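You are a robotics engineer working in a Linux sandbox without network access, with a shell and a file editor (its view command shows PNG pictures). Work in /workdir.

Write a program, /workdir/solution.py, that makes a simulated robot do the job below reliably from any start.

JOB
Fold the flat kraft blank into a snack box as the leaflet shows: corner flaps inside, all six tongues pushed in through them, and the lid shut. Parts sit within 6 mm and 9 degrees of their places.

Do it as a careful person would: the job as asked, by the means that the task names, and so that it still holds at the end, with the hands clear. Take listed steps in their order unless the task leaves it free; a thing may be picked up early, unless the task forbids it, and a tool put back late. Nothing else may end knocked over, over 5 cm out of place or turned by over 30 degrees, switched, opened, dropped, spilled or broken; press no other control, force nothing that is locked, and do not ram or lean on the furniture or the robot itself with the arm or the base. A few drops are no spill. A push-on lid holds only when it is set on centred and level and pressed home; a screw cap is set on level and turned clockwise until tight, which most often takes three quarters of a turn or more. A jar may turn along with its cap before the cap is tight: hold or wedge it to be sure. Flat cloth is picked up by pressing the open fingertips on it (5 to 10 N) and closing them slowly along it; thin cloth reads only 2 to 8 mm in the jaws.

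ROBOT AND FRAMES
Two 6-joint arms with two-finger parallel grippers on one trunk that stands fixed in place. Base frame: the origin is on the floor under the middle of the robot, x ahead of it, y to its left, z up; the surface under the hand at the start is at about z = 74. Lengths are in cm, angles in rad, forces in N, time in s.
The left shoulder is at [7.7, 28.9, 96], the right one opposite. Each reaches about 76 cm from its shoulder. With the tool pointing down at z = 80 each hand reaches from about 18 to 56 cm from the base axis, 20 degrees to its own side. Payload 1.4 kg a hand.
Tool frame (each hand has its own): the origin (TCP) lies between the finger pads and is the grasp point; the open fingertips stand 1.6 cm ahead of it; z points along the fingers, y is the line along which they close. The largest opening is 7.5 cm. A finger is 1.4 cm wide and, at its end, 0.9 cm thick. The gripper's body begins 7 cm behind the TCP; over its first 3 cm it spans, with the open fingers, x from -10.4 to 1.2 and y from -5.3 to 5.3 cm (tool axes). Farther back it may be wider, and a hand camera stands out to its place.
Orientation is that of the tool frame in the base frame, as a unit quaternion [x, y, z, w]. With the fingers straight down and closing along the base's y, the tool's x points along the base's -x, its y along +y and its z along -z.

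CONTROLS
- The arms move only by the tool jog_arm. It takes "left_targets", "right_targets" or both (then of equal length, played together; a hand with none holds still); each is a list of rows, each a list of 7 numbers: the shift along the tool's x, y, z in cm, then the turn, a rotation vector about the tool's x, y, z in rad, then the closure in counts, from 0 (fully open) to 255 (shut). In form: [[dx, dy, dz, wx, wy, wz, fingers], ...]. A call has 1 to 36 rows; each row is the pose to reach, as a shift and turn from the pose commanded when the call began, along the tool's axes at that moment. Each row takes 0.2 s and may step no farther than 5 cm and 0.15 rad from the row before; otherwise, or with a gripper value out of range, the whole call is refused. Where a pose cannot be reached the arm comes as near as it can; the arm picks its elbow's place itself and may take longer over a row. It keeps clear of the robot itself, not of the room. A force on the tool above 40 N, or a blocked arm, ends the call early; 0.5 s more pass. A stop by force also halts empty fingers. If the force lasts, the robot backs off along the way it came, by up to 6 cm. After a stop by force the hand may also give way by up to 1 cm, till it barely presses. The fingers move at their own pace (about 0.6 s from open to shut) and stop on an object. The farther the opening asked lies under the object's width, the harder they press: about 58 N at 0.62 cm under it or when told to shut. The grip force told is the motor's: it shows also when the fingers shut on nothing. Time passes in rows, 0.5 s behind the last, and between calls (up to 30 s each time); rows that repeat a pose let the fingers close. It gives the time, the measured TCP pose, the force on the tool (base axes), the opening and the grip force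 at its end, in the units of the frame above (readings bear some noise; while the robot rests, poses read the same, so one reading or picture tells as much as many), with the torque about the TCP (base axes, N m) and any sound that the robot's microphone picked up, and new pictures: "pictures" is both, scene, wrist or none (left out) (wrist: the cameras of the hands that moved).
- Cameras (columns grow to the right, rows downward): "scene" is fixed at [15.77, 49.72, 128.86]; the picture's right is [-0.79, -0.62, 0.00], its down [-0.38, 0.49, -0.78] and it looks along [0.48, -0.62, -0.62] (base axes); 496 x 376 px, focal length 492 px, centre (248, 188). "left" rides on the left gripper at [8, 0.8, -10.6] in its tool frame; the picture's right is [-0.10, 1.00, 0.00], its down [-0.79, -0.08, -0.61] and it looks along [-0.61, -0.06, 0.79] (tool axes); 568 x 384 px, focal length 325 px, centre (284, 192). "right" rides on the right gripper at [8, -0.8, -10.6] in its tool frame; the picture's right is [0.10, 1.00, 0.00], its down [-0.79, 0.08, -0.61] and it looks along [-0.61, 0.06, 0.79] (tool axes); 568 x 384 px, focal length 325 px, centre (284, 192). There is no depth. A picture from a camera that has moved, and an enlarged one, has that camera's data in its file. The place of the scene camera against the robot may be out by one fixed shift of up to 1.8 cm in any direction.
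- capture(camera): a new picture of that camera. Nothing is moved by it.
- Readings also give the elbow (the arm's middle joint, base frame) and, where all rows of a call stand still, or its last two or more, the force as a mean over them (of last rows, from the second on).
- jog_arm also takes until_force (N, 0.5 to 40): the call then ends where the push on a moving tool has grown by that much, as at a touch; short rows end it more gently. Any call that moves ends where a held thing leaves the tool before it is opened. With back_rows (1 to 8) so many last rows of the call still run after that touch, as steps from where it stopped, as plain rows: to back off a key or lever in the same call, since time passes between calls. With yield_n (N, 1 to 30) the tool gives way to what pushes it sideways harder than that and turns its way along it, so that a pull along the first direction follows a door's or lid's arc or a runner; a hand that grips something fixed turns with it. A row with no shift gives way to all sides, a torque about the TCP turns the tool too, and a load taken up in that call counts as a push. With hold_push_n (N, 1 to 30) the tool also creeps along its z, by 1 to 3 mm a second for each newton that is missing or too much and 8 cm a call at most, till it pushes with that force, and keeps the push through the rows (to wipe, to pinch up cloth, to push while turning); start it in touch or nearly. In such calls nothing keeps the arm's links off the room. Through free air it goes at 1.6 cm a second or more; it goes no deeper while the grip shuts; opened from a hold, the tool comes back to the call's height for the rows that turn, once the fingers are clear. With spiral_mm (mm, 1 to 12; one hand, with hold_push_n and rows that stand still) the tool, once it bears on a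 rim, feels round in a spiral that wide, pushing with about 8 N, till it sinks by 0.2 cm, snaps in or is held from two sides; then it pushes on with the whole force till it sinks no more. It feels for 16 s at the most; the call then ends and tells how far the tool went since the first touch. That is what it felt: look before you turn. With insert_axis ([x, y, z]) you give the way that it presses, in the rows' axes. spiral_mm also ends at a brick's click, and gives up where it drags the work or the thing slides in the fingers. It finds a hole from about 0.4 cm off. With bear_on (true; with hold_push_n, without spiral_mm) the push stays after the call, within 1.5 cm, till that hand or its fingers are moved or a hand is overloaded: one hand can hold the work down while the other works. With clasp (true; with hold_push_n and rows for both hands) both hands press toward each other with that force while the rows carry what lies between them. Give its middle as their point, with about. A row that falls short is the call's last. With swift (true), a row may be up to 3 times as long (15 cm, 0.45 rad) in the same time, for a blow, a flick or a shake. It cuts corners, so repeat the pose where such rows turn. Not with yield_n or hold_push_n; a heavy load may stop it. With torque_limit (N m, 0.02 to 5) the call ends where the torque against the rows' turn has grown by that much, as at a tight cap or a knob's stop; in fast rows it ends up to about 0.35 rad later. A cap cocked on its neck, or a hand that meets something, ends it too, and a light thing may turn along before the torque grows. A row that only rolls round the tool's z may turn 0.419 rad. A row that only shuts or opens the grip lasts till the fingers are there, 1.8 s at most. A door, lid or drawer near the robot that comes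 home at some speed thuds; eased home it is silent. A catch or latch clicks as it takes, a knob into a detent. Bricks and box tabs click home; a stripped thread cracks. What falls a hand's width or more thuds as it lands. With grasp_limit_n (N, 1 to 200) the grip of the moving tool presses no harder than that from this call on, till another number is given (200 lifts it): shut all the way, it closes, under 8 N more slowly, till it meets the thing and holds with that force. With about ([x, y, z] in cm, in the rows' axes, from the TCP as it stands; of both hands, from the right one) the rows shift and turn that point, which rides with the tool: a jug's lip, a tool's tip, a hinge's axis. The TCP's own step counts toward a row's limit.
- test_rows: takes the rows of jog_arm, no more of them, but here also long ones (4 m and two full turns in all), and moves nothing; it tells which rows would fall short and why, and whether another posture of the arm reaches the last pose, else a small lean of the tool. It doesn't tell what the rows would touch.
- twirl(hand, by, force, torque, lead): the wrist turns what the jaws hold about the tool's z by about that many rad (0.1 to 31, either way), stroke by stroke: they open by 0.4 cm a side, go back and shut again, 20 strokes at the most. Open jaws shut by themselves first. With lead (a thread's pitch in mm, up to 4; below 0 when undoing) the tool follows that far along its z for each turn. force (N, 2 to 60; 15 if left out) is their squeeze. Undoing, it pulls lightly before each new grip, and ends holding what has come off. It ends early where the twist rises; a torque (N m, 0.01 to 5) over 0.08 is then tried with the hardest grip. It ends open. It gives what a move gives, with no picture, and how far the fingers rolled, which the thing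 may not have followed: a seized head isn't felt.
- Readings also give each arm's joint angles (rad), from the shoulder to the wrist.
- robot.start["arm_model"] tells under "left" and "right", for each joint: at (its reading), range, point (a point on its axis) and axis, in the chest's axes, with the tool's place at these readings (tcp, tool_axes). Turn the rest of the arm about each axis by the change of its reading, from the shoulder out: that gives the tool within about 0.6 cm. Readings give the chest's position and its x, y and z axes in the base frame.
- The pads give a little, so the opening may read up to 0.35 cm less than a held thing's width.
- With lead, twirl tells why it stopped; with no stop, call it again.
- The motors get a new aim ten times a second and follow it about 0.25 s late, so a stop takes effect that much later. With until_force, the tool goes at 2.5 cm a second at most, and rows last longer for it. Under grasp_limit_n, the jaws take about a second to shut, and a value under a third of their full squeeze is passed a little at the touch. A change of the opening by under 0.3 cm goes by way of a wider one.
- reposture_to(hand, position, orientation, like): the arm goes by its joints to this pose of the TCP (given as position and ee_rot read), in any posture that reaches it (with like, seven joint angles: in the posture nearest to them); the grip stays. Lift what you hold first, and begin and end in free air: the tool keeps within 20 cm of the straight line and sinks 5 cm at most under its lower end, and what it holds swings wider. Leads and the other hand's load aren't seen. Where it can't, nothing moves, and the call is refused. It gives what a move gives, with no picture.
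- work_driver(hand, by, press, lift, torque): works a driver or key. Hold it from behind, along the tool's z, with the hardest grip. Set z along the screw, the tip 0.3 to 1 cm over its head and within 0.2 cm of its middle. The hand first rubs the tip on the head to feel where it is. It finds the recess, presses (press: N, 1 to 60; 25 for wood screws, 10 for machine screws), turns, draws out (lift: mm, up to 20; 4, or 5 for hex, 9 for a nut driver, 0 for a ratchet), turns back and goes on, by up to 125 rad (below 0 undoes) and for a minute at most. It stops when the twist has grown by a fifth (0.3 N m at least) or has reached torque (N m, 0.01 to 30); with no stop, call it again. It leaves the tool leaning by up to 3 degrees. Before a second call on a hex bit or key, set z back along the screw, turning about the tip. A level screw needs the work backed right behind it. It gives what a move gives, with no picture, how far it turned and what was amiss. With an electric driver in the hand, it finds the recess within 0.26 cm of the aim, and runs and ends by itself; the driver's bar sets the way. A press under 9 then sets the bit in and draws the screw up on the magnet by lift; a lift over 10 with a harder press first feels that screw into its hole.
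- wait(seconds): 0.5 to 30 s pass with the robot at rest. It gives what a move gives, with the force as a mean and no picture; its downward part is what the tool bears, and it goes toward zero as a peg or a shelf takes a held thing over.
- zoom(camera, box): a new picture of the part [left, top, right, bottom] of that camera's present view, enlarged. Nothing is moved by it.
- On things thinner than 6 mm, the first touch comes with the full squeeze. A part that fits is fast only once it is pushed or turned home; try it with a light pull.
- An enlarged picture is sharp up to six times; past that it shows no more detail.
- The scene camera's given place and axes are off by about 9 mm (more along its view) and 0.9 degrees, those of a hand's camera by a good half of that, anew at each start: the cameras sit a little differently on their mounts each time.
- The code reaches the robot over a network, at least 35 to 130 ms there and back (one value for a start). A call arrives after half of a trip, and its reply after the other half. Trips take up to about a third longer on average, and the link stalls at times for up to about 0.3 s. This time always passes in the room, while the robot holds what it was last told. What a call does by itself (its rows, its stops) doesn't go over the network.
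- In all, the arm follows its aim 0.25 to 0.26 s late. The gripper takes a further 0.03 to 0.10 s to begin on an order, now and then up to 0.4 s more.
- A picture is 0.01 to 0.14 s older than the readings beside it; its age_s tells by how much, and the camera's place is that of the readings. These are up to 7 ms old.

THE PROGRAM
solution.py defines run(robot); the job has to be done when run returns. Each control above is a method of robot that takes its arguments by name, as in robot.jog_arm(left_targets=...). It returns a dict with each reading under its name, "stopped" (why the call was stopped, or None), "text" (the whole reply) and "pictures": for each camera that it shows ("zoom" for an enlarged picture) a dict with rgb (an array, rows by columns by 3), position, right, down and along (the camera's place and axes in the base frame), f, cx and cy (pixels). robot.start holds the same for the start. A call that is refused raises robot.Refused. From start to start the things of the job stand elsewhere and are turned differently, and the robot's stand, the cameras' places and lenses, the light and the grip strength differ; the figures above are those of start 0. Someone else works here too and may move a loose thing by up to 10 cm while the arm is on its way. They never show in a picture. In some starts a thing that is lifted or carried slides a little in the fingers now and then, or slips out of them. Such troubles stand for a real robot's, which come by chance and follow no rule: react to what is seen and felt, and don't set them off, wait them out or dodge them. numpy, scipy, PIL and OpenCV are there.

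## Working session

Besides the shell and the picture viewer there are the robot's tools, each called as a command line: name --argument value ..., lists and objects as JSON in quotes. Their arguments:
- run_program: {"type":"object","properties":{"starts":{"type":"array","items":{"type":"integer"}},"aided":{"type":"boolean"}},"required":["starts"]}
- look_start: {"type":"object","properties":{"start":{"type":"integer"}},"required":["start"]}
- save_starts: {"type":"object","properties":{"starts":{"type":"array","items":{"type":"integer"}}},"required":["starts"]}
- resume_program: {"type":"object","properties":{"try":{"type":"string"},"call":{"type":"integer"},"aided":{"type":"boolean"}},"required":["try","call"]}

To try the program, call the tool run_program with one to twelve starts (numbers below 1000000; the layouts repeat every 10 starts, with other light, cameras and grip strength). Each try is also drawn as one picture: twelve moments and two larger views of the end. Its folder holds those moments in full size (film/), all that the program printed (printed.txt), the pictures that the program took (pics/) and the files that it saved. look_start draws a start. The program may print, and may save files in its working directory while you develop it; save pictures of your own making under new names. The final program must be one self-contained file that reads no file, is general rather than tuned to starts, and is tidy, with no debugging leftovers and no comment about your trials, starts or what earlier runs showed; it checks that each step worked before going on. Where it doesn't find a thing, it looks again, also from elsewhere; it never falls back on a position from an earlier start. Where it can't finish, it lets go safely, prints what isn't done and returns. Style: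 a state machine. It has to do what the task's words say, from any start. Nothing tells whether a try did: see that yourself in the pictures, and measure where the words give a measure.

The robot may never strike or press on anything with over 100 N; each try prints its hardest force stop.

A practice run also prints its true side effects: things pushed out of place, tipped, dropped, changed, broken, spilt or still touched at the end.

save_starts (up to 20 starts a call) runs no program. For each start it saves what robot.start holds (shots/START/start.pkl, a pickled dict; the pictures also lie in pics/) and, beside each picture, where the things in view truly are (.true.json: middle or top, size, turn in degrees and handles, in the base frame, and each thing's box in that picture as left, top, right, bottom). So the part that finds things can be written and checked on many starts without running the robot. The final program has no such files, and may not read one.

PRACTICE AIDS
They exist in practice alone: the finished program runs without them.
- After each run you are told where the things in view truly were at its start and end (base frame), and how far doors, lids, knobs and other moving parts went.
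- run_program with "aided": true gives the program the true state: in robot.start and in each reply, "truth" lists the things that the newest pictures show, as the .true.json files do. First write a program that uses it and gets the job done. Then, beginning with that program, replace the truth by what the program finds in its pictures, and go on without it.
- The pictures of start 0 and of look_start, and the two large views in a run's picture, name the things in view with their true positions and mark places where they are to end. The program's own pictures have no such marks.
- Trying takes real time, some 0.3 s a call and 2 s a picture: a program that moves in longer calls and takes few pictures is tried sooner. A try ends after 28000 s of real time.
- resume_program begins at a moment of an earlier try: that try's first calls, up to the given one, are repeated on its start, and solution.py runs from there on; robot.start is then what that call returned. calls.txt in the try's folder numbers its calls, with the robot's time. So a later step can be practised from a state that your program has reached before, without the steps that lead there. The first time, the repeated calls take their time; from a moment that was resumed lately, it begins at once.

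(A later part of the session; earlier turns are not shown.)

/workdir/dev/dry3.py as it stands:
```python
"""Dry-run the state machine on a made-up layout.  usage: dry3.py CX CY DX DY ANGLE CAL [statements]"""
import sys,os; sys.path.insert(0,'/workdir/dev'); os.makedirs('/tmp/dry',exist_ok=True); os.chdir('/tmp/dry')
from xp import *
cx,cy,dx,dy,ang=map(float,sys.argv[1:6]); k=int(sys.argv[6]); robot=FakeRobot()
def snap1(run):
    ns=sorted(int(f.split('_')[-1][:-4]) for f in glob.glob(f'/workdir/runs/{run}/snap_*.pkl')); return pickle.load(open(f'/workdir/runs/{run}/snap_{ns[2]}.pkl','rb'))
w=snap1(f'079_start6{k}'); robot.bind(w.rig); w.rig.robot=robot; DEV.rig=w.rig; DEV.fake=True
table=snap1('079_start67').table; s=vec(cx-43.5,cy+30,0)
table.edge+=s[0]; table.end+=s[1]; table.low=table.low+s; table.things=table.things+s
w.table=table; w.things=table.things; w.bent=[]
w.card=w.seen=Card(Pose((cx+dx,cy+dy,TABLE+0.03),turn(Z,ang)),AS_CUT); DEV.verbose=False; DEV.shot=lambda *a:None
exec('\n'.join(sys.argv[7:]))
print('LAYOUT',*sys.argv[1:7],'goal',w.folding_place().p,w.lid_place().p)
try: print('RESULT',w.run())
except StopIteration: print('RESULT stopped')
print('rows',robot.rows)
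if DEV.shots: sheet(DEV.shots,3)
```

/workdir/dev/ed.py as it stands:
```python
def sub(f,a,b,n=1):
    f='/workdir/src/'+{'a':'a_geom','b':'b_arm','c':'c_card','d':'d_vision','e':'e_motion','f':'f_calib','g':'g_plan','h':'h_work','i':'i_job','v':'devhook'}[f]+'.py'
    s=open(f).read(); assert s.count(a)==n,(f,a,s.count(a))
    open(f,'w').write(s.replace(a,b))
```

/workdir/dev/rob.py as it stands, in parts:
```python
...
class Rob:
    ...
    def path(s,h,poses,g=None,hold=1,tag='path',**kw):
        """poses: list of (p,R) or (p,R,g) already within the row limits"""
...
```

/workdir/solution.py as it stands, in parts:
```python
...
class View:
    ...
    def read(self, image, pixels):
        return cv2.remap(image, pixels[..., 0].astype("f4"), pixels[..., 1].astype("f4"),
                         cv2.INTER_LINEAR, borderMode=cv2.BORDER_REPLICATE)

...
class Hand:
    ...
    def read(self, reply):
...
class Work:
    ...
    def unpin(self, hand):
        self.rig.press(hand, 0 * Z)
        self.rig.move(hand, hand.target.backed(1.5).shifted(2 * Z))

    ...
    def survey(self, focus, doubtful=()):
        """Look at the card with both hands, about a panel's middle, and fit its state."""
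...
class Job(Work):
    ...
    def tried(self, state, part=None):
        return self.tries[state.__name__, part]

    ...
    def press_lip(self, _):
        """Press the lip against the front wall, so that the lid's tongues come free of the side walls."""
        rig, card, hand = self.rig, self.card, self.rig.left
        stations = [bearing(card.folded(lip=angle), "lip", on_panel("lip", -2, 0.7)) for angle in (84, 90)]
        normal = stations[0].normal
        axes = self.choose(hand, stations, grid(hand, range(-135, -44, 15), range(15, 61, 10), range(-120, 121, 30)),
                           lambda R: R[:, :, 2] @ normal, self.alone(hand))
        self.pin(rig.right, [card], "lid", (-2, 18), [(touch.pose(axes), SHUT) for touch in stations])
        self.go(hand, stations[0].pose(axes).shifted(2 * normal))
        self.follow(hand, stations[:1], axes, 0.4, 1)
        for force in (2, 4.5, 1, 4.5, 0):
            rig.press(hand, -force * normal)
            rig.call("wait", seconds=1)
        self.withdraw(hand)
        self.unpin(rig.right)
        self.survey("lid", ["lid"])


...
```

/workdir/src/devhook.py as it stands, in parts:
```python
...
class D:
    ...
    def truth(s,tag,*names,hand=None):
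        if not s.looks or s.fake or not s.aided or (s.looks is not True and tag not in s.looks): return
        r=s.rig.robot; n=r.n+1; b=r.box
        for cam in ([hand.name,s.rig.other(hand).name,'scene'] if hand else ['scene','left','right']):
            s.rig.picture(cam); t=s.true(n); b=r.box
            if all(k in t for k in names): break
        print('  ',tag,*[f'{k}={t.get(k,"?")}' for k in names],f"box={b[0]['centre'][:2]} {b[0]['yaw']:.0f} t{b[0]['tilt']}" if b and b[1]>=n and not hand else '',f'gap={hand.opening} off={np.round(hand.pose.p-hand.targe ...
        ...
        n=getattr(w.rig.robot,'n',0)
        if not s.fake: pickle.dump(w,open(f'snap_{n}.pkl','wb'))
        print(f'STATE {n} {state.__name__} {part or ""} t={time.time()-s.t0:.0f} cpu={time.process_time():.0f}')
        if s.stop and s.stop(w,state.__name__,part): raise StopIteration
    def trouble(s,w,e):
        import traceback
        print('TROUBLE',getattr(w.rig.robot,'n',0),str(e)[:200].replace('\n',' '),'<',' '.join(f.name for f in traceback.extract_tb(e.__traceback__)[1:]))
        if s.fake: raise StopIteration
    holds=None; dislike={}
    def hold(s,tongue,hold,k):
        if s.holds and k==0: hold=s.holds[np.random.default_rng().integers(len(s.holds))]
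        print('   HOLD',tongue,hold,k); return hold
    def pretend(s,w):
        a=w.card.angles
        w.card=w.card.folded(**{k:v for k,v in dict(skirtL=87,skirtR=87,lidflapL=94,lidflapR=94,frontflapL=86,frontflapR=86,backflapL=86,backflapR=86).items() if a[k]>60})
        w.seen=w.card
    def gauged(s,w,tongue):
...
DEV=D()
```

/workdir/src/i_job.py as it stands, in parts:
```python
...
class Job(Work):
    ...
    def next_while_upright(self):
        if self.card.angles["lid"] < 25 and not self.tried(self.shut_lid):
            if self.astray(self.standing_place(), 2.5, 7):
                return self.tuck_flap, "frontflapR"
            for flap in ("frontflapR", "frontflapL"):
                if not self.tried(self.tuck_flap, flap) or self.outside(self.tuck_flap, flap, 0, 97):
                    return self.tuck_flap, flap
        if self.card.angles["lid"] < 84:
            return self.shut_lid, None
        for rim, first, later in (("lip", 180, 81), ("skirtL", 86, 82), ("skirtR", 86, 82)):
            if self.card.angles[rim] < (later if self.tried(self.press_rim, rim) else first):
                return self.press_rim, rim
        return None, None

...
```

```bash
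cd /workdir; sed -n 330,601p src/h_work.py
```

```text
    def sight(self, hand, free=()):
        """The card as this hand sees it from where it is, which takes out what its arm's model misses there."""
        view = self.rig.view(hand)
        if DEV.fake: return self.card  # DEV
        believed = view.pose
        view.align(self.card, 40)

        def refine(guess):
            return Fit(guess, [view], STILL, dict.fromkeys(free, 4), (0.5, 0.5, 0.5, 2, 2, 2))

        fit = mend(refine(self.card), refine, free)
        error = fit.views[0].pose @ believed.inv()
        DEV.sighted(self, hand, fit, error, free)  # DEV
        if min(fit.share(), fit.share(free or NAMES)) < 0.7 or np.linalg.norm(error @ hand.pose.p - hand.pose.p) > 1.2:
            raise Trouble("the card is not where it was")
        return fit.card.moved(error.inv() @ fit.card.pose)

    def plan_lift(self, hand, cards, name, along):
        lifts = [(Lift(hand, cards, name, along, dip, (-5, lean, lean, 0)), -0.01 * lean - 0.005 * dip)
                 for dip in (50, 55, 60, 70, 80) for lean in (30, 45)]
        return self.pick(hand, [(lift, lift.stations, cost) for lift, cost in lifts], self.alone(hand))

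    def catch(self, hand, lift, force):
        """Bring the fingers against the panel's edge and begin to lift it. Gives how far off they met it."""
        rig = self.rig
        for down in (3, 4, 5, 4, 5) if lift.on_table else (0,):
            self.go(hand, lift.above.pose())
            rig.move(hand, lift.beside.pose(), step=0.6)
            rig.press(hand, -down * Z)
            rig.move(hand, lift.met.pose(), step=0.4)
            for share in (1, 0.5):
                rig.press(hand, -share * down * Z - (force + 0.35 * down) * lift.out)
                if (hand.pose.p - hand.target.p) @ lift.out < 0.3:
                    break
            offset = hand.pose.p - hand.target.p
            DEV.note("edge", down, offset @ lift.out, offset[2])  # DEV
            if not lift.on_table:
                return np.zeros(3)
            if offset @ lift.out > -1:
                offset = np.clip(offset @ lift.out, -0.5, 0.3) * lift.out + np.clip(offset[2], -0.5, 0.5) * Z
                hand.push = 0.6 * Z - force * lift.out
                rig.move(hand, lift.begun.pose().shifted(offset), step=0.3)
                DEV.note("begun", (hand.pose.p - hand.target.p) @ lift.out, (hand.pose.p - hand.target.p)[2])  # DEV
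                if (hand.pose.p - hand.target.p) @ lift.out > -1:
                    return offset
            rig.press(hand, 0 * Z)
            rig.move(hand, hand.target.shifted(2.5 * Z))
        raise Trouble("the fingers do not catch the card's edge")

    def lift(self, hand, lift, force):
        """Make a lifting stroke, up to where the fingertips come to bear on the panel's face."""
        offset = self.catch(hand, lift, force)
        hand.push = -0.8 * force * lift.out
        self.rig.move(hand, *[touch.pose().shifted(offset) for touch in lift.rise], lift.over[0].pose(), step=0.4)
        DEV.note("risen", (hand.pose.p - hand.target.p) @ lift.out, (hand.pose.p - hand.target.p)[2])  # DEV
        hand.push = 0 * Z

    def fold(self, name, last, rest, base, pin_at, beside=()):
        """With its base pinned, lay a side panel or a flap over to the last angle, so that it springs back to rest."""
        hand = self.hand_at(name)
        other, before = self.rig.other(hand), self.card
        flat = before.folded(**{base: 0})
        cards = [flat.folded(**{name: angle}) for angle in np.linspace(flat.angles[name], last, 17)]
        lift = self.plan_lift(hand, cards, name, 0.4 * name.startswith("lidflap"))
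        self.pin(other, [flat, cards[-1]], base, pin_at,
                 [(touch.pose(), touch.gap) for touch in lift.stations + list(beside)])
        self.lift(hand, lift, 3 * (flat.angles[name] < 45))
        self.follow(hand, lift.over[1:], step=0.8, rest=1)
        self.rig.settle(hand)
        DEV.truth("over", name); DEV.shot(self)  # DEV
        self.rig.call("wait", seconds=4)
        self.follow(hand, [touch for touch in lift.over[::-1] if touch.card.angles[name] > rest - 8])
        self.card = before.folded(**{name: rest, base: min(before.angles[base], 9)})
        self.withdraw(hand)

    def crease(self, tongue, hold, rule):
        """Bend an upright side wall's tongue in too far with the jaws, and smooth it back to its proper angle."""
        rig, hand, wall, before = self.rig, self.hand_at(tongue), PARTS[tongue][0], self.card
        entry = np.clip(before.angles[wall] - 34, 28, 42)
        self.go(hand, tongue_clamp(hand, before, tongue, entry, hold, gap=ONE_FINGER, back=2.5).pose(), ONE_FINGER)
        rig.settle(hand)
        seen = self.sight(hand, [wall])
        pushed, upright = seen.folded(**{wall: 93}), seen.folded(**{wall: 79})
        self.follow(hand, [tongue_clamp(hand, seen, tongue, entry, hold)], step=0.4, rest=1)
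        rig.settle(hand)
        DEV.truth("entered", wall, tongue, hand=hand)  # DEV
        rig.grip(hand, SHUT, grasp_limit_n=4)
        DEV.truth("gripped", wall, tongue, hand=hand)  # DEV
        self.follow(hand, [tongue_clamp(hand, pushed, tongue, 57, hold)], step=0.3, rest=8)
        DEV.truth("swept", wall, tongue, hand=hand)  # DEV
        self.follow(hand, [tongue_clamp(hand, upright, tongue, 42, hold)], step=0.3)
        DEV.truth("back", wall, tongue, hand=hand)  # DEV
        rig.move(hand, tongue_rule(hand, upright, tongue, 42, -0.3).pose(), step=0.5, gap=3.0, rest=2)
        DEV.truth("opened", wall, tongue, hand=hand)  # DEV
        self.follow(hand, [tongue_rule(hand, upright, tongue, rule, reach) for reach in (-0.3, 1.7)], step=0.4, rest=5)
        DEV.truth("ruled", wall, tongue, hand=hand)  # DEV
        rig.grip(hand, 5.0)
        self.withdraw(hand, 4.5)
        DEV.truth("left", wall, tongue, hand=hand)  # DEV
        self.card, self.bent = before.folded(**{tongue: 65, wall: 76}), self.bent + [tongue]

    def poke(self, tongue, force=3.5):
        """Push a skirt's tongue in through the flap behind it, while the other hand holds the lip.

        The finger drags the skirt outward as it leaves, and so it then presses the skirt back."""
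        rig, hand, skirt, before = self.rig, self.hand_at(tongue), PARTS[tongue][0], self.card
        holder, inward = rig.other(hand), -hand.model.side * Y
        self.go(hand, tongue_poke(hand, before.folded(**{skirt: 90}), tongue, 0, back=2.5).pose(), OPEN)
        rig.settle(hand)
        seen = self.sight(hand, [skirt, "lip"])
        if seen.angles["lip"] < 78:
            raise Trouble("the lip is not held upright")
        upright = seen.folded(**{skirt: 90})
        first = tongue_poke(hand, seen, tongue, 0).point - tongue_poke(hand, upright, tongue, 0).point
        rig.move(hand, tongue_poke(hand, upright, tongue, 0).pose().shifted(first - 0.3 * inward), step=0.4, rest=1)
        rig.settle(hand)
        rig.press(holder, -12 * Z)
        for angle in (0, 20, 40, 55, POKE):
            touch = tongue_poke(hand, upright, tongue, angle)
            share = min(1, 0.4 + angle / 30)
            hand.push = force * share * (max(0.5, np.cos(np.radians(angle))) * inward + np.sin(np.radians(angle)) * Z)
            holder.push = -12 * Z - 0.7 * (hand.push @ inward) * inward
            rig.play({hand: hand.line([touch.pose()], 0.1), holder: [(holder.goal, SHUT)]}, 2)
            DEV.note("poke", angle, hand.pose.p - hand.target.p, holder.pose.p - holder.target.p)  # DEV
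        DEV.truth("poked", "lip", skirt, tongue, "lidflap" + skirt[-1], hand=hand); DEV.shot(self)  # DEV
        rig.call("wait", seconds=2)
        hand.push, holder.push = 0 * Z, -5 * Z
        rig.play({hand: hand.line([tongue_poke(hand, upright, tongue, 45).pose()], 0.1), holder: [(holder.goal, SHUT)]}, 3)
        DEV.truth("eased", "lip", skirt, tongue, "lidflap" + skirt[-1], hand=hand)  # DEV
        self.withdraw(hand)
        DEV.truth("unpoked", "lip", skirt, tongue, "lidflap" + skirt[-1], hand=hand)  # DEV
        beside = tongue_poke(hand, upright, tongue, 0).pose().shifted(-2 * upright.pose.R[:, 1])
        rig.move(hand, beside.backed(2), beside, step=0.5)
        rig.press(hand, 3 * inward)
        rig.call("wait", seconds=2)
        self.withdraw(hand)
        DEV.truth("smoothed", "lip", skirt, tongue, "lidflap" + skirt[-1], hand=hand)  # DEV
        self.card, self.bent = before.folded(**{tongue: 38}), self.bent + [tongue]

    def gauge(self, tongue):
        """Measure a tongue: a wall's slantwise from across the card, a skirt's from above."""
        hand, panel = self.hand_at(tongue), PARTS[tongue][0]
        if panel.startswith("skirt"):
            eye, free, most = (-3, -6 * hand.model.side, 22), (panel, "lidflap" + panel[-1], "lip"), 75
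        else:
            hand, eye, free, most = self.rig.other(hand), (-12, -20 * hand.model.side, 15), (), 100
        point = self.card.at(tongue, TONGUES[tongue].mean(0))
        self.park(self.rig.other(hand))
        self.look_from(hand, point + eye, point)
        view = self.rig.close_up(hand, point, 2.5)
        if DEV.fake: return  # DEV
        DEV.store(self, view, "zoom_" + tongue)  # DEV
        self.card = self.seen = self.card.folded(**{tongue: gauge_tongue(self.card, tongue, view, free, most) - 1.5})
        DEV.gauged(self, tongue)  # DEV

    def pinch_stroke(self, hand, cards, name, along=0.0, depth=1.0, gap=ONE_FINGER, beside=None, slants=range(-45, 46, 15)):
        stations = [carry(card, name, on_panel(name, along, depth), gap=gap) for card in cards]
        return stations, self.choose(hand, stations, pinch_axes(name, slants), beside=beside)

    def pinch(self, hand, stations, axes, force=8):
        """Take a panel's outer edge between the jaws and carry it through these stations."""
        self.go(hand, stations[0].pose(axes).backed(3.2), stations[0].gap)
        self.rig.settle(hand, 0.2)
        self.follow(hand, stations[:1], axes, 0.6)
        self.rig.grip(hand, SHUT, grasp_limit_n=force)
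        self.follow(hand, stations[1:] or stations, axes, 0.8, 1)

    def let_go(self, hand):
        self.rig.grip(hand, ONE_FINGER)
        self.withdraw(hand)

    def lean_out(self, name, last, rest, base, pin_at):
        """With its base pinned, bend an upright panel back to the last angle, so that it springs forward to rest."""
        hand, before = self.hand_at(name), self.card
        cards = [before.folded(**{name: angle, base: 0}) for angle in np.linspace(before.angles[name], last, 5)]
        stations, axes = self.pinch_stroke(hand, cards, name, beside=self.alone(hand))
        self.pin(self.rig.other(hand), cards[:1], base, pin_at, [(touch.pose(axes), touch.gap) for touch in stations[::4]])
        self.pinch(hand, *self.pinch_stroke(hand, cards, name))
        DEV.truth("leant", name)  # DEV
        self.rig.call("wait", seconds=2)
        self.let_go(hand)
        self.card = before.folded(**{name: rest})

    def squeeze(self, force):
        """Let the hands push toward each other."""
        for hand in self.rig.hands:
            hand.push = -force * hand.model.side * Y
        self.rig.play({hand: [(hand.goal, hand.gap)] for hand in self.rig.hands}, 4)

    def clasp(self, poses, force=3.0):
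        """Take the box between both hands, by its side walls, and carry it through these poses."""
        rig, shut, ways = self.rig, self.card.folded(wallL=90, wallR=90), {}
        for side in SIDES:
            hand, wall = self.hand_at(side), "wall" + side
            stations = [bearing(shut.moved(pose), wall, on_panel(wall, 1.3, 1.3), ride=pose.R @ poses[0].R.T)
                        for pose in poses]
            axes = self.choose(hand, stations[::4], *from_the_side(hand), self.alone(hand))
            ways[hand] = [touch.pose(axes) for touch in stations]
        for hand in rig.hands:
            self.park(hand)
        for hand in rig.hands:
            self.go(hand, ways[hand][0].shifted(3 * hand.model.side * Y))
        rig.play({hand: hand.line(ways[hand][:1], 0.3) for hand in rig.hands})
        DEV.truth("clasp", "floor", "front", "wallL", "wallR", "frontflapL", "frontflapR", "backflapL", "backflapR")  # DEV
        self.squeeze(force)
        DEV.truth("squeezed", "floor", "front", "wallL", "wallR", "frontflapL", "frontflapR", "backflapL", "backflapR"); DEV.shot(self)  # DEV
        rig.play({hand: [(hand.joints_for(pose), SHUT) for pose in ways[hand]] for hand in rig.hands}, 1)
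        self.card = shut.moved(poses[-1])
        self.squeeze(0)
        rig.play({hand: hand.line([hand.target.shifted(3 * hand.model.side * Y)], 0.4) for hand in rig.hands})

    def crowding(self, plan):
        """How hard it is for the other hand to pin the floor while a drag's hand lifts its panel."""
        if not plan.under:
            return 0
        other = self.rig.other(plan.hand)
        touch = Touch(self.card, self.card.at("floor", plan.pin_at, 0.03), Z)
        return max(stroke_cost(self.room(other, plan.beside), [touch], from_above(other))[0].min(), 0)

    def plan_drag(self, goal):
        """The grip that slides the open card farthest toward a pose."""
        rig, card, plans = self.rig, self.card, []
        for hand, name, along in ((rig.right, "wallL", 0), (rig.left, "wallR", 0), (rig.right, "front", -4),
                                  (rig.right, "front", 0), (rig.right, "front", 4)):
            room, point = self.room(hand, self.alone(hand)), on_panel(name, along, 1.0)
            low = card.angles[name] < 35
            raised = card.folded(**{name: 50}) if low else card
            if low and card.at(name, on_panel(name, along, 0))[2] < TABLE + 1:
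                continue
            stations = [carry(raised.moved(pose), name, point, gap=ONE_FINGER) for pose in glide(card.pose, goal, 19)]
            choices = pinch_axes(name, (-30, -15, 0, 15, 30))
            costs = np.maximum.accumulate([stroke_cost(room, [touch], choices)[0] for touch in stations[::2]])
            for k, axes in enumerate(choices):
                count = np.sum(costs[:, k] < 1)
                if count > 1:
                    plan = Drag(hand, card, name, along, stations[:2 * count - 1], axes, low)
                    cost = costs[count - 1, k] - count + 0.3 * abs(k // 2 - 2)
                    cost += stroke_cost(room, plan.under, plan.lying[None])[0][0] if low else 0
                    cost += DEV.dislike.get((name, self.tries["place", None]), 0)  # DEV
                    plans.append((cost, plan))
        plans.sort(key=lambda item: item[0])
        costs = []
        for cost, plan in plans:
            if cost < min(costs, default=np.inf) + 2 * self.waver:
                costs.append(cost + self.crowding(plan))
        if not np.isfinite(costs).any():
            raise Trouble("no hand can take hold of the card")
        DEV.note("drag", *[f"{p.hand.name} {p.name} {len(p.stations)} {bool(p.under)} {min(costs):.1f}" for p in [plans[np.argmin(costs)][1]]])  # DEV
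        return plans[self.best(costs, 2)][1]

    def drag(self, goal):
        """Take the open card by a panel and slide it toward a pose, as far as one grip goes. Gives that panel."""
        rig, card, plan = self.rig, self.card, self.plan_drag(goal)
        hand, other = plan.hand, rig.other(plan.hand)
        if plan.under:
            self.pin(other, [card], "floor", plan.pin_at, plan.beside, 8,
                     waiting=(plan.under[0].pose(plan.lying), ONE_FINGER))
            self.follow(hand, plan.under[1:2], plan.lying, rest=1)
            rig.settle(hand)
            self.follow(hand, plan.under[2:] + plan.rise, plan.lying, 0.6)
            self.follow(hand, plan.stations[:1], plan.axes, 0.6, 1)
            rig.grip(hand, SHUT, grasp_limit_n=25)
            self.unpin(other)
            self.park(other)
        else:
            self.park(other)
            self.pinch(hand, plan.stations[:1], plan.axes, 25)
        self.follow(hand, plan.stations[1:], plan.axes, 1.5, 1)
        DEV.shot(self)  # DEV
        self.let_go(hand)
        self.card = card.folded(**{plan.name: 25 if plan.under else card.angles[plan.name]}).moved(self.card.pose)
        return plan.name
```

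```bash
cd /workdir; python3 - <<'E'
import sys; sys.path.insert(0,'dev'); from ed import sub
sub('i','''            if self.card.angles[rim] < (later if self.tried(self.press_rim, rim) else first):''','''            first = 180 if DEV.rims else first  # DEV
            if self.card.angles[rim] < (later if self.tried(self.press_rim, rim) else first):''')
sub('i','''        self.unpin(rig.right)
        self.survey("lid", ["lid", name])''','''        self.unpin(rig.right)
        DEV.truth("rimmed", "lid", "lip", "skirtL", "skirtR", "lidtongueL", "lidtongueR")  # DEV
        self.survey("lid", ["lid", name])''')
s=open('src/devhook.py').read()
s=s.replace("holds=None; dislike={}","holds=None; dislike={}; rims=False")
open('src/devhook.py','w').write(s)
E
cat dev/ed.py; python3 dev/go.py "DEV.looks=('squeezed','unpoked','stood','pressed','rimmed')" "DEV.rims=True"; cat solution.py; timeout 500 python3 dev/dry3.py 2>&1 | tail -3; cat /tmp/d3/jobs.txt | head -3
```

```text
def sub(f,a,b,n=1):
    f='/workdir/src/'+{'a':'a_geom','b':'b_arm','c':'c_card','d':'d_vision','e':'e_motion','f':'f_calib','g':'g_plan','h':'h_work','i':'i_job','v':'devhook'}[f]+'.py'
    s=open(f).read(); assert s.count(a)==n,(f,a,s.count(a))
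    open(f,'w').write(s.replace(a,b))
import sys,traceback
sys.path.insert(0,'/workdir/frozen/1797899840'); import i_job
sys.path.insert(0,'/workdir/dev')
from xp import *
DEV.verbose=False; DEV.looks=False
DEV.looks=('squeezed','unpoked','stood','pressed','rimmed')
DEV.rims=True
def run(robot):
    out=sys.stdout
    try: i_job.run(robot)
    except StopIteration: print('STOPPED',DEV.rig.robot.n)
    except Exception: traceback.print_exc(file=sys.stdout)
    sys.stdout=out
    cx,cy,dx,dy,ang=map(float,sys.argv[1:6]); k=int(sys.argv[6]); robot=FakeRobot()
    ^^^^^^^^^^^^^^^
ValueError: not enough values to unpack (expected 5, got 0)
43.5 -20 7.2 25.3 1 6
43.5 -25 0.5 22.8 -8 2
43.5 -30 0.4 20.8 44 1
```

run_program --starts '[80,81,82,83,84,85,86,87,88,89]' --aided true

```text
start 80: the program ran to its end; ended at 1911 s after 1009 calls; force stops 0; side effects: none; picture: runs/082_start80/film.png
truly, at the start (base frame, cm): kraft snack box middle [52.2, -5.7, 74.0], turned 25.0 degrees; kraft snack box left lid tongue middle [34.6, 10.1, 74.4], turned to -0.0 degrees (shut 36.0, open 0.0); kraft snack box left lid skirt middle [36.5, 6.8, 74.3], turned to 12.0 degrees (shut 90.0, open 0.0); kraft snack box left lid corner flap middle [33.3, 13.4, 74.3], turned to -0.0 degrees (shut 90.0, open 0.0); kraft snack box lid middle [44.6, 10.6, 74.0], turned to -0.0 degrees (shut 90.0, open 0.0); kraft snack box left back corner flap middle [40.9, -1.5, 74.0], turned to 0.0 degrees (shut 90.0, open 0.0); kraft snack box lid lip middle [41.5, 17.2, 74.4], turned to 12.0 degrees (shut 90.0, open 0.0); kraft snack box left back tongue middle [40.1, -7.0, 75.0], turned to -0.0 degrees (shut 65.0, open 0.0); kraft snack box back wall middle [48.4,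 2.4, 74.0], turned to -0.0 degrees (shut 90.0, open 0.0); kraft snack box left front tongue middle [43.4, -14.1, 75.0], turned to -0.0 degrees (shut 65.0, open 0.0); kraft snack box left wall middle [43.2, -9.8, 74.7], turned to 12.0 degrees (shut 90.0, open 0.0); kraft snack box right lid skirt middle [52.7, 14.4, 74.3], turned to 12.0 degrees (shut 90.0, open 0.0); kraft snack box right lid tongue middle [51.4, 17.9, 74.4], turned to -0.0 degrees (shut 36.0, open 0.0); kraft snack box right lid corner flap middle [49.7, 21.1, 74.3], turned to -0.0 degrees (shut 90.0, open 0.0); large gold collar middle [43.5, -30.0, 75.7], turned -90.0 degrees; kraft snack box left front corner flap middle [47.1, -17.5, 74.7], turned to -0.0 degrees (shut 90.0, open 0.0)
truly, at the end (base frame, cm): kraft snack box right lid tongue middle [40.0, 10.8, 78.5], turned to 40.3 degrees (shut 36.0, open 0.0); large gold collar middle [43.5, -30.0, 75.7], turned -90.0 degrees; kraft snack box lid lip middle [47.0, 13.4, 78.9], turned to 83.3 degrees (shut 90.0, open 0.0); kraft snack box right lid skirt middle [39.8, 7.0, 79.0], turned to 91.2 degrees (shut 90.0, open 0.0); kraft snack box front wall middle [47.0, 13.0, 77.2], turned to 88.6 degrees (shut 90.0, open 0.0); kraft snack box right wall middle [40.4, 7.0, 77.1], turned to 90.3 degrees (shut 90.0, open 0.0); kraft snack box lid middle [47.3, 7.3, 80.4], turned to 91.3 degrees (shut 90.0, open 0.0); kraft snack box right back corner flap middle [40.7, 2.9, 76.9], turned to 90.6 degrees (shut 90.0, open 0.0); kraft snack box left lid corner flap middle [54.4, 12.0, 78.8], turned to 94.4 degrees (shut 90.0, open 0.0); kraft snack box left lid tongue middle [54.2, 11.3, 78.5], turned to 43.9 degrees (shut 36.0, open 0.0); kraft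 tape roll middle [54.5, 34.5, 75.8], turned -90.0 degrees; kraft snack box left lid skirt middle [54.8, 7.6, 79.0], turned to 91.3 degrees (shut 90.0, open 0.0); kraft snack box back wall middle [47.5, 1.5, 77.3], turned to 89.0 degrees (shut 90.0, open 0.0); tower base middle [44.5, -49.5, 75.7], turned -90.0 degrees; small gold collar middle [61.0, -32.5, 75.5], turned -90.0 degrees; wide hub middle [66.5, 37.0, 79.9], turned -90.0 degrees
truly, parts that move: kraft snack box left lid tongue turns from 36 (shut) to 0 (open) degrees: -0 at the start, -0 to 76.3 on the way, 43.9 at the end; kraft snack box left lid skirt turns from 90 (shut) to 0 (open) degrees: 12 at the start, 12 to 157.2 on the way, 91.3 at the end; kraft snack box left lid corner flap turns from 90 (shut) to 0 (open) degrees: -0 at the start, -0.1 to 161.8 on the way, 94.4 at the end; kraft snack box lid turns from 90 (shut) to 0 (open) degrees: -0 at the start, -2.3 to 91.3 on the way, 91.3 at the end; kraft snack box left back corner flap turns from 90 (shut) to 0 (open) degrees: 0 at the start, 0 to 153.8 on the way, 89.4 at the end; kraft snack box lid lip turns from 90 (shut) to 0 (open) degrees: 12 at the start, -0.3 to 91.5 on the way, 83.3 at the end; kraft snack box left back tongue turns from 65 (shut) to 0 (open) degrees: -0 at the start, -0 to 92.4 on the way, 64.4 at the end; kraft snack box back wall turns from 90 (shut) to 0 (open) degrees: -0 at the start, -1.3 to 91 on the way, 89 at the end

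start 81: the program ran to its end; ended at 1830 s after 935 calls; force stops 0; side effects: none; picture: runs/082_start81/film.png
truly, at the start (base frame, cm): kraft snack box middle [54.8, -3.7, 74.0], turned 19.0 degrees; kraft snack box left lid corner flap middle [38.0, 17.2, 74.3], turned to -0.0 degrees (shut 90.0, open 0.0); kraft snack box left lid tongue middle [39.0, 13.8, 74.4], turned to -0.0 degrees (shut 36.0, open 0.0); kraft snack box left lid skirt middle [40.5, 10.3, 74.3], turned to 12.0 degrees (shut 90.0, open 0.0); kraft snack box lid lip middle [46.6, 20.2, 74.4], turned to 12.0 degrees (shut 90.0, open 0.0); kraft snack box left front tongue middle [45.2, -11.2, 75.0], turned to -0.0 degrees (shut 65.0, open 0.0); kraft snack box lid middle [49.0, 13.3, 74.0], turned to -0.0 degrees (shut 90.0, open 0.0); kraft snack box left back tongue middle [42.6, -3.8, 75.0], turned to -0.0 degrees (shut 65.0, open 0.0); kraft snack box left wall middle [45.5, -6.9, 74.7], turned to 12.0 degrees (shut 90.0, open 0.0); kraft snack box left back corner flap middle [44.1, 1.6, 74.0], turned to 0.0 degrees (shut 90.0, open 0.0); kraft snack box left front corner flap middle [48.5, -15.0, 74.7], turned to -0.0 degrees (shut 90.0, open 0.0); kraft snack box back wall middle [51.9, 4.7, 74.0], turned to -0.0 degrees (shut 90.0, open 0.0); kraft snack box right lid corner flap middle [55.2, 23.1, 74.3], turned to -0.0 degrees (shut 90.0, open 0.0); kraft snack box right lid tongue middle [56.5, 19.8, 74.4], turned to -0.0 degrees (shut 36.0, open 0.0); kraft snack box right lid skirt middle [57.4, 16.2, 74.3], turned to 12.0 degrees (shut 90.0, open 0.0); large gold collar middle [53.5, -25.0, 75.7], turned -90.0 degrees
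truly, at the end (base frame, cm): kraft snack box right lid tongue middle [42.9, 10.8, 78.5], turned to 37.5 degrees (shut 36.0, open 0.0); kraft snack box right lid skirt middle [42.7, 7.0, 79.0], turned to 90.3 degrees (shut 90.0, open 0.0); kraft snack box lid lip middle [50.0, 13.4, 78.9], turned to 83.3 degrees (shut 90.0, open 0.0); kraft snack box right wall middle [43.4, 7.0, 77.1], turned to 90.2 degrees (shut 90.0, open 0.0); kraft snack box front wall middle [50.0, 13.1, 77.2], turned to 88.6 degrees (shut 90.0, open 0.0); kraft snack box lid middle [50.3, 7.4, 80.4], turned to 91.3 degrees (shut 90.0, open 0.0); large gold collar middle [53.5, -25.0, 75.7], turned -90.0 degrees; kraft snack box right back corner flap middle [43.7, 3.0, 76.9], turned to 89.8 degrees (shut 90.0, open 0.0); kraft snack box left lid corner flap middle [57.4, 12.1, 78.8], turned to 92.3 degrees (shut 90.0, open 0.0); kraft snack box left lid tongue middle [57.3, 11.4, 78.5], turned to 38.2 degrees (shut 36.0, open 0.0); kraft snack box back wall middle [50.5, 1.6, 77.3], turned to 89.0 degrees (shut 90.0, open 0.0); kraft snack box left lid skirt middle [57.8, 7.7, 79.0], turned to 90.0 degrees (shut 90.0, open 0.0); tower base middle [54.5, -44.5, 75.7], turned -90.0 degrees; kraft tape roll middle [64.5, 39.5, 75.8], turned -90.0 degrees; small gold collar middle [71.0, -27.5, 75.5], turned -90.0 degrees
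truly, parts that move: kraft snack box left lid corner flap turns from 90 (shut) to 0 (open) degrees: -0 at the start, -0.1 to 160.3 on the way, 92.3 at the end; kraft snack box left lid tongue turns from 36 (shut) to 0 (open) degrees: -0 at the start, -0 to 90.8 on the way, 38.2 at the end; kraft snack box left lid skirt turns from 90 (shut) to 0 (open) degrees: 12 at the start, 12 to 153.5 on the way, 90 at the end; kraft snack box lid lip turns from 90 (shut) to 0 (open) degrees: 12 at the start, -0.2 to 91.2 on the way, 83.3 at the end; kraft snack box left front tongue turns from 65 (shut) to 0 (open) degrees: -0 at the start, -0 to 81.1 on the way, 66.9 at the end; kraft snack box lid turns from 90 (shut) to 0 (open) degrees: -0 at the start, -10.7 to 91.3 on the way, 91.3 at the end; kraft snack box left back tongue turns from 65 (shut) to 0 (open) degrees: -0 at the start, -0 to 98.3 on the way, 68.8 at the end; kraft snack box left wall turns from 90 (shut) to 0 (open) degrees: 12 at the start, 12 to 139.1 on the way, 90.2 at the end

start 82: the program ran to its end; ended at 1781 s after 944 calls; force stops 0; side effects: none; picture: runs/082_start82/film.png
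truly, at the start (base frame, cm): kraft snack box middle [55.7, -0.2, 74.0], turned 23.0 degrees; kraft snack box left lid tongue middle [38.7, 16.1, 74.4], turned to -0.0 degrees (shut 36.0, open 0.0); kraft snack box left lid skirt middle [40.5, 12.8, 74.3], turned to 12.0 degrees (shut 90.0, open 0.0); kraft snack box left lid corner flap middle [37.5, 19.5, 74.3], turned to -0.0 degrees (shut 90.0, open 0.0); kraft snack box left back corner flap middle [44.6, 4.3, 74.0], turned to 0.0 degrees (shut 90.0, open 0.0); kraft snack box left back tongue middle [43.6, -1.1, 75.0], turned to -0.0 degrees (shut 65.0, open 0.0); kraft snack box lid middle [48.7, 16.3, 74.0], turned to -0.0 degrees (shut 90.0, open 0.0); kraft snack box lid lip middle [45.8, 23.0, 74.4], turned to 12.0 degrees (shut 90.0, open 0.0); kraft snack box left wall middle [46.7, -4.1, 74.7], turned to 11.9 degrees (shut 90.0, open 0.0); kraft snack box left front tongue middle [46.6, -8.3, 75.0], turned to -0.0 degrees (shut 65.0, open 0.0); kraft snack box back wall middle [52.2, 8.0, 74.0], turned to -0.0 degrees (shut 90.0, open 0.0); kraft snack box left front corner flap middle [50.2, -11.9, 74.7], turned to -0.0 degrees (shut 90.0, open 0.0); kraft snack box right lid skirt middle [56.9, 19.8, 74.3], turned to 12.0 degrees (shut 90.0, open 0.0); kraft snack box right lid tongue middle [55.7, 23.4, 74.4], turned to -0.0 degrees (shut 36.0, open 0.0); kraft snack box right lid corner flap middle [54.2, 26.6, 74.3], turned to -0.0 degrees (shut 90.0, open 0.0); large gold collar middle [53.5, -25.0, 75.7], turned -90.0 degrees
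truly, at the end (base frame, cm): kraft snack box right lid tongue middle [43.0, 11.0, 78.6], turned to 35.7 degrees (shut 36.0, open 0.0); kraft snack box right lid skirt middle [42.8, 7.3, 79.0], turned to 89.8 degrees (shut 90.0, open 0.0); kraft snack box lid lip middle [50.0, 13.7, 78.9], turned to 83.3 degrees (shut 90.0, open 0.0); kraft snack box right wall middle [43.5, 7.3, 77.1], turned to 90.2 degrees (shut 90.0, open 0.0); kraft snack box front wall middle [50.1, 13.4, 77.2], turned to 88.6 degrees (shut 90.0, open 0.0); kraft snack box lid middle [50.3, 7.7, 80.4], turned to 91.3 degrees (shut 90.0, open 0.0); large gold collar middle [53.5, -25.0, 75.7], turned -90.0 degrees; kraft snack box right back corner flap middle [43.8, 3.2, 76.9], turned to 89.7 degrees (shut 90.0, open 0.0); kraft snack box left lid corner flap middle [57.4, 12.4, 78.8], turned to 92.6 degrees (shut 90.0, open 0.0); kraft snack box left lid tongue middle [57.3, 11.7, 78.6], turned to 37.4 degrees (shut 36.0, open 0.0); kraft snack box back wall middle [50.6, 1.9, 77.3], turned to 89.0 degrees (shut 90.0, open 0.0); kraft snack box left lid skirt middle [57.9, 8.0, 79.0], turned to 90.6 degrees (shut 90.0, open 0.0); tower base middle [54.5, -44.5, 75.7], turned -90.0 degrees; kraft tape roll middle [64.5, 39.5, 75.8], turned -90.0 degrees; small gold collar middle [71.0, -27.5, 75.5], turned -90.0 degrees
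truly, parts that move: kraft snack box left lid tongue turns from 36 (shut) to 0 (open) degrees: -0 at the start, -0 to 82.5 on the way, 37.4 at the end; kraft snack box left lid skirt turns from 90 (shut) to 0 (open) degrees: 12 at the start, 12 to 149.5 on the way, 90.6 at the end; kraft snack box left lid corner flap turns from 90 (shut) to 0 (open) degrees: -0 at the start, -0.1 to 158 on the way, 92.6 at the end; kraft snack box left back corner flap turns from 90 (shut) to 0 (open) degrees: 0 at the start, 0 to 149.2 on the way, 89.7 at the end; kraft snack box left back tongue turns from 65 (shut) to 0 (open) degrees: -0 at the start, -0 to 100.7 on the way, 69.9 at the end; kraft snack box lid turns from 90 (shut) to 0 (open) degrees: -0 at the start, -10.5 to 91.3 on the way, 91.3 at the end; kraft snack box lid lip turns from 90 (shut) to 0 (open) degrees: 12 at the start, -0.1 to 91.6 on the way, 83.3 at the end; kraft snack box left wall turns from 90 (shut) to 0 (open) degrees: 11.9 at the start, 11.9 to 137.8 on the way, 90.2 at the end

start 83: the program ran to its end; ended at 1780 s after 925 calls; force stops 0; side effects: none; picture: runs/082_start83/film.png
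truly, at the start (base frame, cm): kraft snack box middle [48.0, 4.7, 74.0], turned 7.0 degrees; kraft snack box left front tongue middle [37.1, -0.6, 75.0], turned to -0.0 degrees (shut 65.0, open 0.0); kraft snack box left front corner flap middle [39.6, -5.0, 74.7], turned to -0.0 degrees (shut 90.0, open 0.0); kraft snack box left wall middle [38.3, 3.5, 74.7], turned to 12.0 degrees (shut 90.0, open 0.0); kraft snack box left back tongue middle [36.1, 7.1, 75.0], turned to -0.0 degrees (shut 65.0, open 0.0); large gold collar middle [43.5, -20.0, 75.7], turned -90.0 degrees; kraft snack box front wall middle [49.2, -4.0, 74.7], turned to 12.0 degrees (shut 90.0, open 0.0); kraft snack box left back corner flap middle [38.6, 12.1, 74.0], turned to 0.0 degrees (shut 90.0, open 0.0); kraft snack box left lid skirt middle [36.9, 21.4, 74.3], turned to 12.0 degrees (shut 90.0, open 0.0); kraft snack box left lid tongue middle [36.1, 25.1, 74.4], turned to -0.0 degrees (shut 36.0, open 0.0); kraft snack box left lid corner flap middle [35.8, 28.6, 74.3], turned to -0.0 degrees (shut 90.0, open 0.0); kraft snack box back wall middle [46.9, 13.6, 74.0], turned to -0.0 degrees (shut 90.0, open 0.0); kraft snack box right front corner flap middle [58.7, -2.6, 74.7], turned to -0.0 degrees (shut 90.0, open 0.0); kraft snack box lid middle [45.8, 22.6, 74.0], turned to -0.0 degrees (shut 90.0, open 0.0); kraft snack box lid lip middle [44.8, 29.8, 74.4], turned to 12.0 degrees (shut 90.0, open 0.0); kraft snack box right wall middle [57.8, 6.0, 74.7], turned to 12.0 degrees (shut 90.0, open 0.0)
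truly, at the end (base frame, cm): large gold collar middle [43.5, -20.0, 75.7], turned -90.0 degrees; kraft snack box right lid tongue middle [39.5, 10.0, 78.6], turned to 33.4 degrees (shut 36.0, open 0.0); kraft snack box lid lip middle [46.6, 12.8, 78.9], turned to 83.4 degrees (shut 90.0, open 0.0); kraft snack box right lid skirt middle [39.5, 6.2, 79.0], turned to 90.2 degrees (shut 90.0, open 0.0); kraft snack box front wall middle [46.6, 12.4, 77.2], turned to 88.6 degrees (shut 90.0, open 0.0); kraft snack box right wall middle [40.1, 6.2, 77.1], turned to 90.1 degrees (shut 90.0, open 0.0); kraft snack box lid middle [47.0, 6.7, 80.4], turned to 91.3 degrees (shut 90.0, open 0.0); tower base middle [44.5, -39.5, 75.7], turned -90.0 degrees; kraft snack box right back corner flap middle [40.5, 2.2, 76.9], turned to 89.5 degrees (shut 90.0, open 0.0); kraft snack box left lid corner flap middle [54.0, 11.5, 78.8], turned to 92.1 degrees (shut 90.0, open 0.0); kraft snack box left lid tongue middle [53.9, 10.9, 78.6], turned to 33.1 degrees (shut 36.0, open 0.0); kraft snack box left lid skirt middle [54.5, 7.2, 79.0], turned to 90.7 degrees (shut 90.0, open 0.0); kraft snack box back wall middle [47.3, 0.9, 77.3], turned to 89.0 degrees (shut 90.0, open 0.0); small gold collar middle [61.0, -22.5, 75.5], turned -90.0 degrees; kraft tape roll middle [54.5, 44.5, 75.8], turned -90.0 degrees; thumb nut middle [62.0, -36.5, 75.8], turned 90.0 degrees
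truly, parts that move: kraft snack box left front tongue turns from 65 (shut) to 0 (open) degrees: -0 at the start, -0 to 80.7 on the way, 64.1 at the end; kraft snack box left front corner flap turns from 90 (shut) to 0 (open) degrees: -0 at the start, -0.1 to 155.3 on the way, 90 at the end; kraft snack box left wall turns from 90 (shut) to 0 (open) degrees: 12 at the start, 12 to 139 on the way, 90.3 at the end; kraft snack box left back tongue turns from 65 (shut) to 0 (open) degrees: -0 at the start, -0 to 95.4 on the way, 67.7 at the end; kraft snack box front wall turns from 90 (shut) to 0 (open) degrees: 12 at the start, 0.7 to 91.1 on the way, 88.6 at the end; kraft snack box left back corner flap turns from 90 (shut) to 0 (open) degrees: 0 at the start, 0 to 155.2 on the way, 89.9 at the end; kraft snack box left lid skirt turns from 90 (shut) to 0 (open) degrees: 12 at the start, 12 to 153 on the way, 90.7 at the end; kraft snack box left lid tongue turns from 36 (shut) to 0 (open) degrees: -0 at the start, -0 to 67.8 on the way, 33.1 at the end

start 84: the program ran to its end; ended at 2173 s after 1162 calls; force stops 0; side effects: none; picture: runs/082_start84/film.png
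truly, at the start (base frame, cm): kraft snack box middle [54.1, -5.1, 74.0], turned 41.0 degrees; kraft snack box left lid corner flap middle [30.7, 8.1, 74.3], turned to -0.0 degrees (shut 90.0, open 0.0); kraft snack box lid lip middle [37.6, 14.0, 74.4], turned to 12.0 degrees (shut 90.0, open 0.0); kraft snack box left lid tongue middle [32.9, 5.3, 74.4], turned to -0.0 degrees (shut 36.0, open 0.0); kraft snack box left lid skirt middle [35.6, 2.6, 74.3], turned to 12.0 degrees (shut 90.0, open 0.0); kraft snack box lid middle [42.4, 8.5, 74.0], turned to -0.0 degrees (shut 90.0, open 0.0); kraft snack box right lid corner flap middle [44.5, 19.9, 74.3], turned to -0.0 degrees (shut 90.0, open 0.0); kraft snack box right lid tongue middle [47.0, 17.3, 74.4], turned to -0.0 degrees (shut 36.0, open 0.0); kraft snack box left back tongue middle [42.8, -9.7, 75.0], turned to -0.0 degrees (shut 65.0, open 0.0); kraft snack box right lid skirt middle [49.2, 14.3, 74.3], turned to 12.0 degrees (shut 90.0, open 0.0); kraft snack box left wall middle [46.6, -11.6, 74.7], turned to 11.9 degrees (shut 90.0, open 0.0); kraft snack box left front tongue middle [47.9, -15.6, 75.0], turned to -0.0 degrees (shut 65.0, open 0.0); kraft snack box left back corner flap middle [42.1, -4.2, 74.0], turned to 0.0 degrees (shut 90.0, open 0.0); kraft snack box back wall middle [48.3, 1.6, 74.0], turned to -0.0 degrees (shut 90.0, open 0.0); kraft snack box left front corner flap middle [52.4, -17.9, 74.7], turned to -0.0 degrees (shut 90.0, open 0.0); kraft snack box right back corner flap middle [55.0, 6.8, 74.0], turned to 0.0 degrees (shut 90.0, open 0.0)
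truly, at the end (base frame, cm): kraft snack box right lid tongue middle [41.6, 12.0, 78.5], turned to 41.1 degrees (shut 36.0, open 0.0); kraft snack box lid lip middle [48.4, 15.2, 78.9], turned to 83.2 degrees (shut 90.0, open 0.0); kraft snack box right lid skirt middle [41.7, 8.2, 79.0], turned to 89.7 degrees (shut 90.0, open 0.0); kraft snack box front wall middle [48.5, 14.8, 77.2], turned to 88.6 degrees (shut 90.0, open 0.0); kraft snack box right wall middle [42.4, 8.2, 77.1], turned to 90.2 degrees (shut 90.0, open 0.0); kraft snack box lid middle [49.2, 9.2, 80.4], turned to 91.3 degrees (shut 90.0, open 0.0); kraft snack box right back corner flap middle [43.0, 4.2, 76.9], turned to 89.7 degrees (shut 90.0, open 0.0); large gold collar middle [53.5, -30.0, 75.7], turned -90.0 degrees; kraft snack box left lid corner flap middle [55.9, 14.4, 78.8], turned to 93.1 degrees (shut 90.0, open 0.0); kraft snack box left lid tongue middle [55.8, 13.8, 78.5], turned to 42.2 degrees (shut 36.0, open 0.0); kraft snack box left lid skirt middle [56.7, 10.1, 79.0], turned to 90.5 degrees (shut 90.0, open 0.0); kraft snack box back wall middle [49.9, 3.4, 77.3], turned to 89.0 degrees (shut 90.0, open 0.0); kraft tape roll middle [64.5, 34.5, 75.8], turned -90.0 degrees; tower base middle [54.5, -49.5, 75.7], turned -90.0 degrees; small gold collar middle [71.0, -32.5, 75.5], turned -90.0 degrees
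truly, parts that move: kraft snack box left lid corner flap turns from 90 (shut) to 0 (open) degrees: -0 at the start, -0.1 to 160.7 on the way, 93.1 at the end; kraft snack box lid lip turns from 90 (shut) to 0 (open) degrees: 12 at the start, -0.1 to 91.1 on the way, 83.2 at the end; kraft snack box left lid tongue turns from 36 (shut) to 0 (open) degrees: -0 at the start, -0 to 86.6 on the way, 42.2 at the end; kraft snack box left lid skirt turns from 90 (shut) to 0 (open) degrees: 12 at the start, 12 to 158.2 on the way, 90.5 at the end; kraft snack box lid turns from 90 (shut) to 0 (open) degrees: -0 at the start, -10.7 to 91.3 on the way, 91.3 at the end; kraft snack box right lid corner flap turns from 90 (shut) to 0 (open) degrees: -0 at the start, -0 to 158.3 on the way, 92.5 at the end; kraft snack box right lid tongue turns from 36 (shut) to 0 (open) degrees: -0 at the start, -0 to 97.3 on the way, 41.1 at the end; kraft snack box left back tongue turns from 65 (shut) to 0 (open) degrees: -0 at the start, -0 to 101 on the way, 69.2 at the end

start 85: the program ran to its end; ended at 1748 s after 935 calls; force stops 0; side effects: none; picture: runs/082_start85/film.png
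truly, at the start (base frame, cm): kraft snack box middle [50.4, -12.8, 74.0], turned 2.0 degrees; kraft snack box left front tongue middle [39.0, -17.1, 75.0], turned to -0.0 degrees (shut 65.0, open 0.0); kraft snack box left front corner flap middle [41.1, -21.7, 74.7], turned to -0.0 degrees (shut 90.0, open 0.0); kraft snack box left wall middle [40.5, -13.1, 74.7], turned to 12.0 degrees (shut 90.0, open 0.0); kraft snack box left lid skirt middle [40.8, 4.8, 74.3], turned to 12.0 degrees (shut 90.0, open 0.0); kraft snack box left lid tongue middle [40.3, 8.6, 74.4], turned to -0.0 degrees (shut 36.0, open 0.0); kraft snack box left back tongue middle [38.7, -9.3, 75.0], turned to -0.0 degrees (shut 65.0, open 0.0); kraft snack box left back corner flap middle [41.6, -4.6, 74.0], turned to 0.0 degrees (shut 90.0, open 0.0); kraft snack box left lid corner flap middle [40.3, 12.1, 74.3], turned to -0.0 degrees (shut 90.0, open 0.0); kraft snack box front wall middle [50.7, -21.5, 74.7], turned to 12.0 degrees (shut 90.0, open 0.0); large gold collar middle [48.5, -35.0, 75.7], turned -90.0 degrees; kraft snack box lid middle [49.7, 5.2, 74.0], turned to -0.0 degrees (shut 90.0, open 0.0); kraft snack box back wall middle [50.0, -3.9, 74.0], turned to -0.0 degrees (shut 90.0, open 0.0); kraft snack box lid lip middle [49.4, 12.5, 74.4], turned to 12.0 degrees (shut 90.0, open 0.0); kraft snack box right front corner flap middle [60.3, -21.0, 74.7], turned to -0.0 degrees (shut 90.0, open 0.0); kraft snack box right wall middle [60.2, -12.4, 74.7], turned to 12.0 degrees (shut 90.0, open 0.0)
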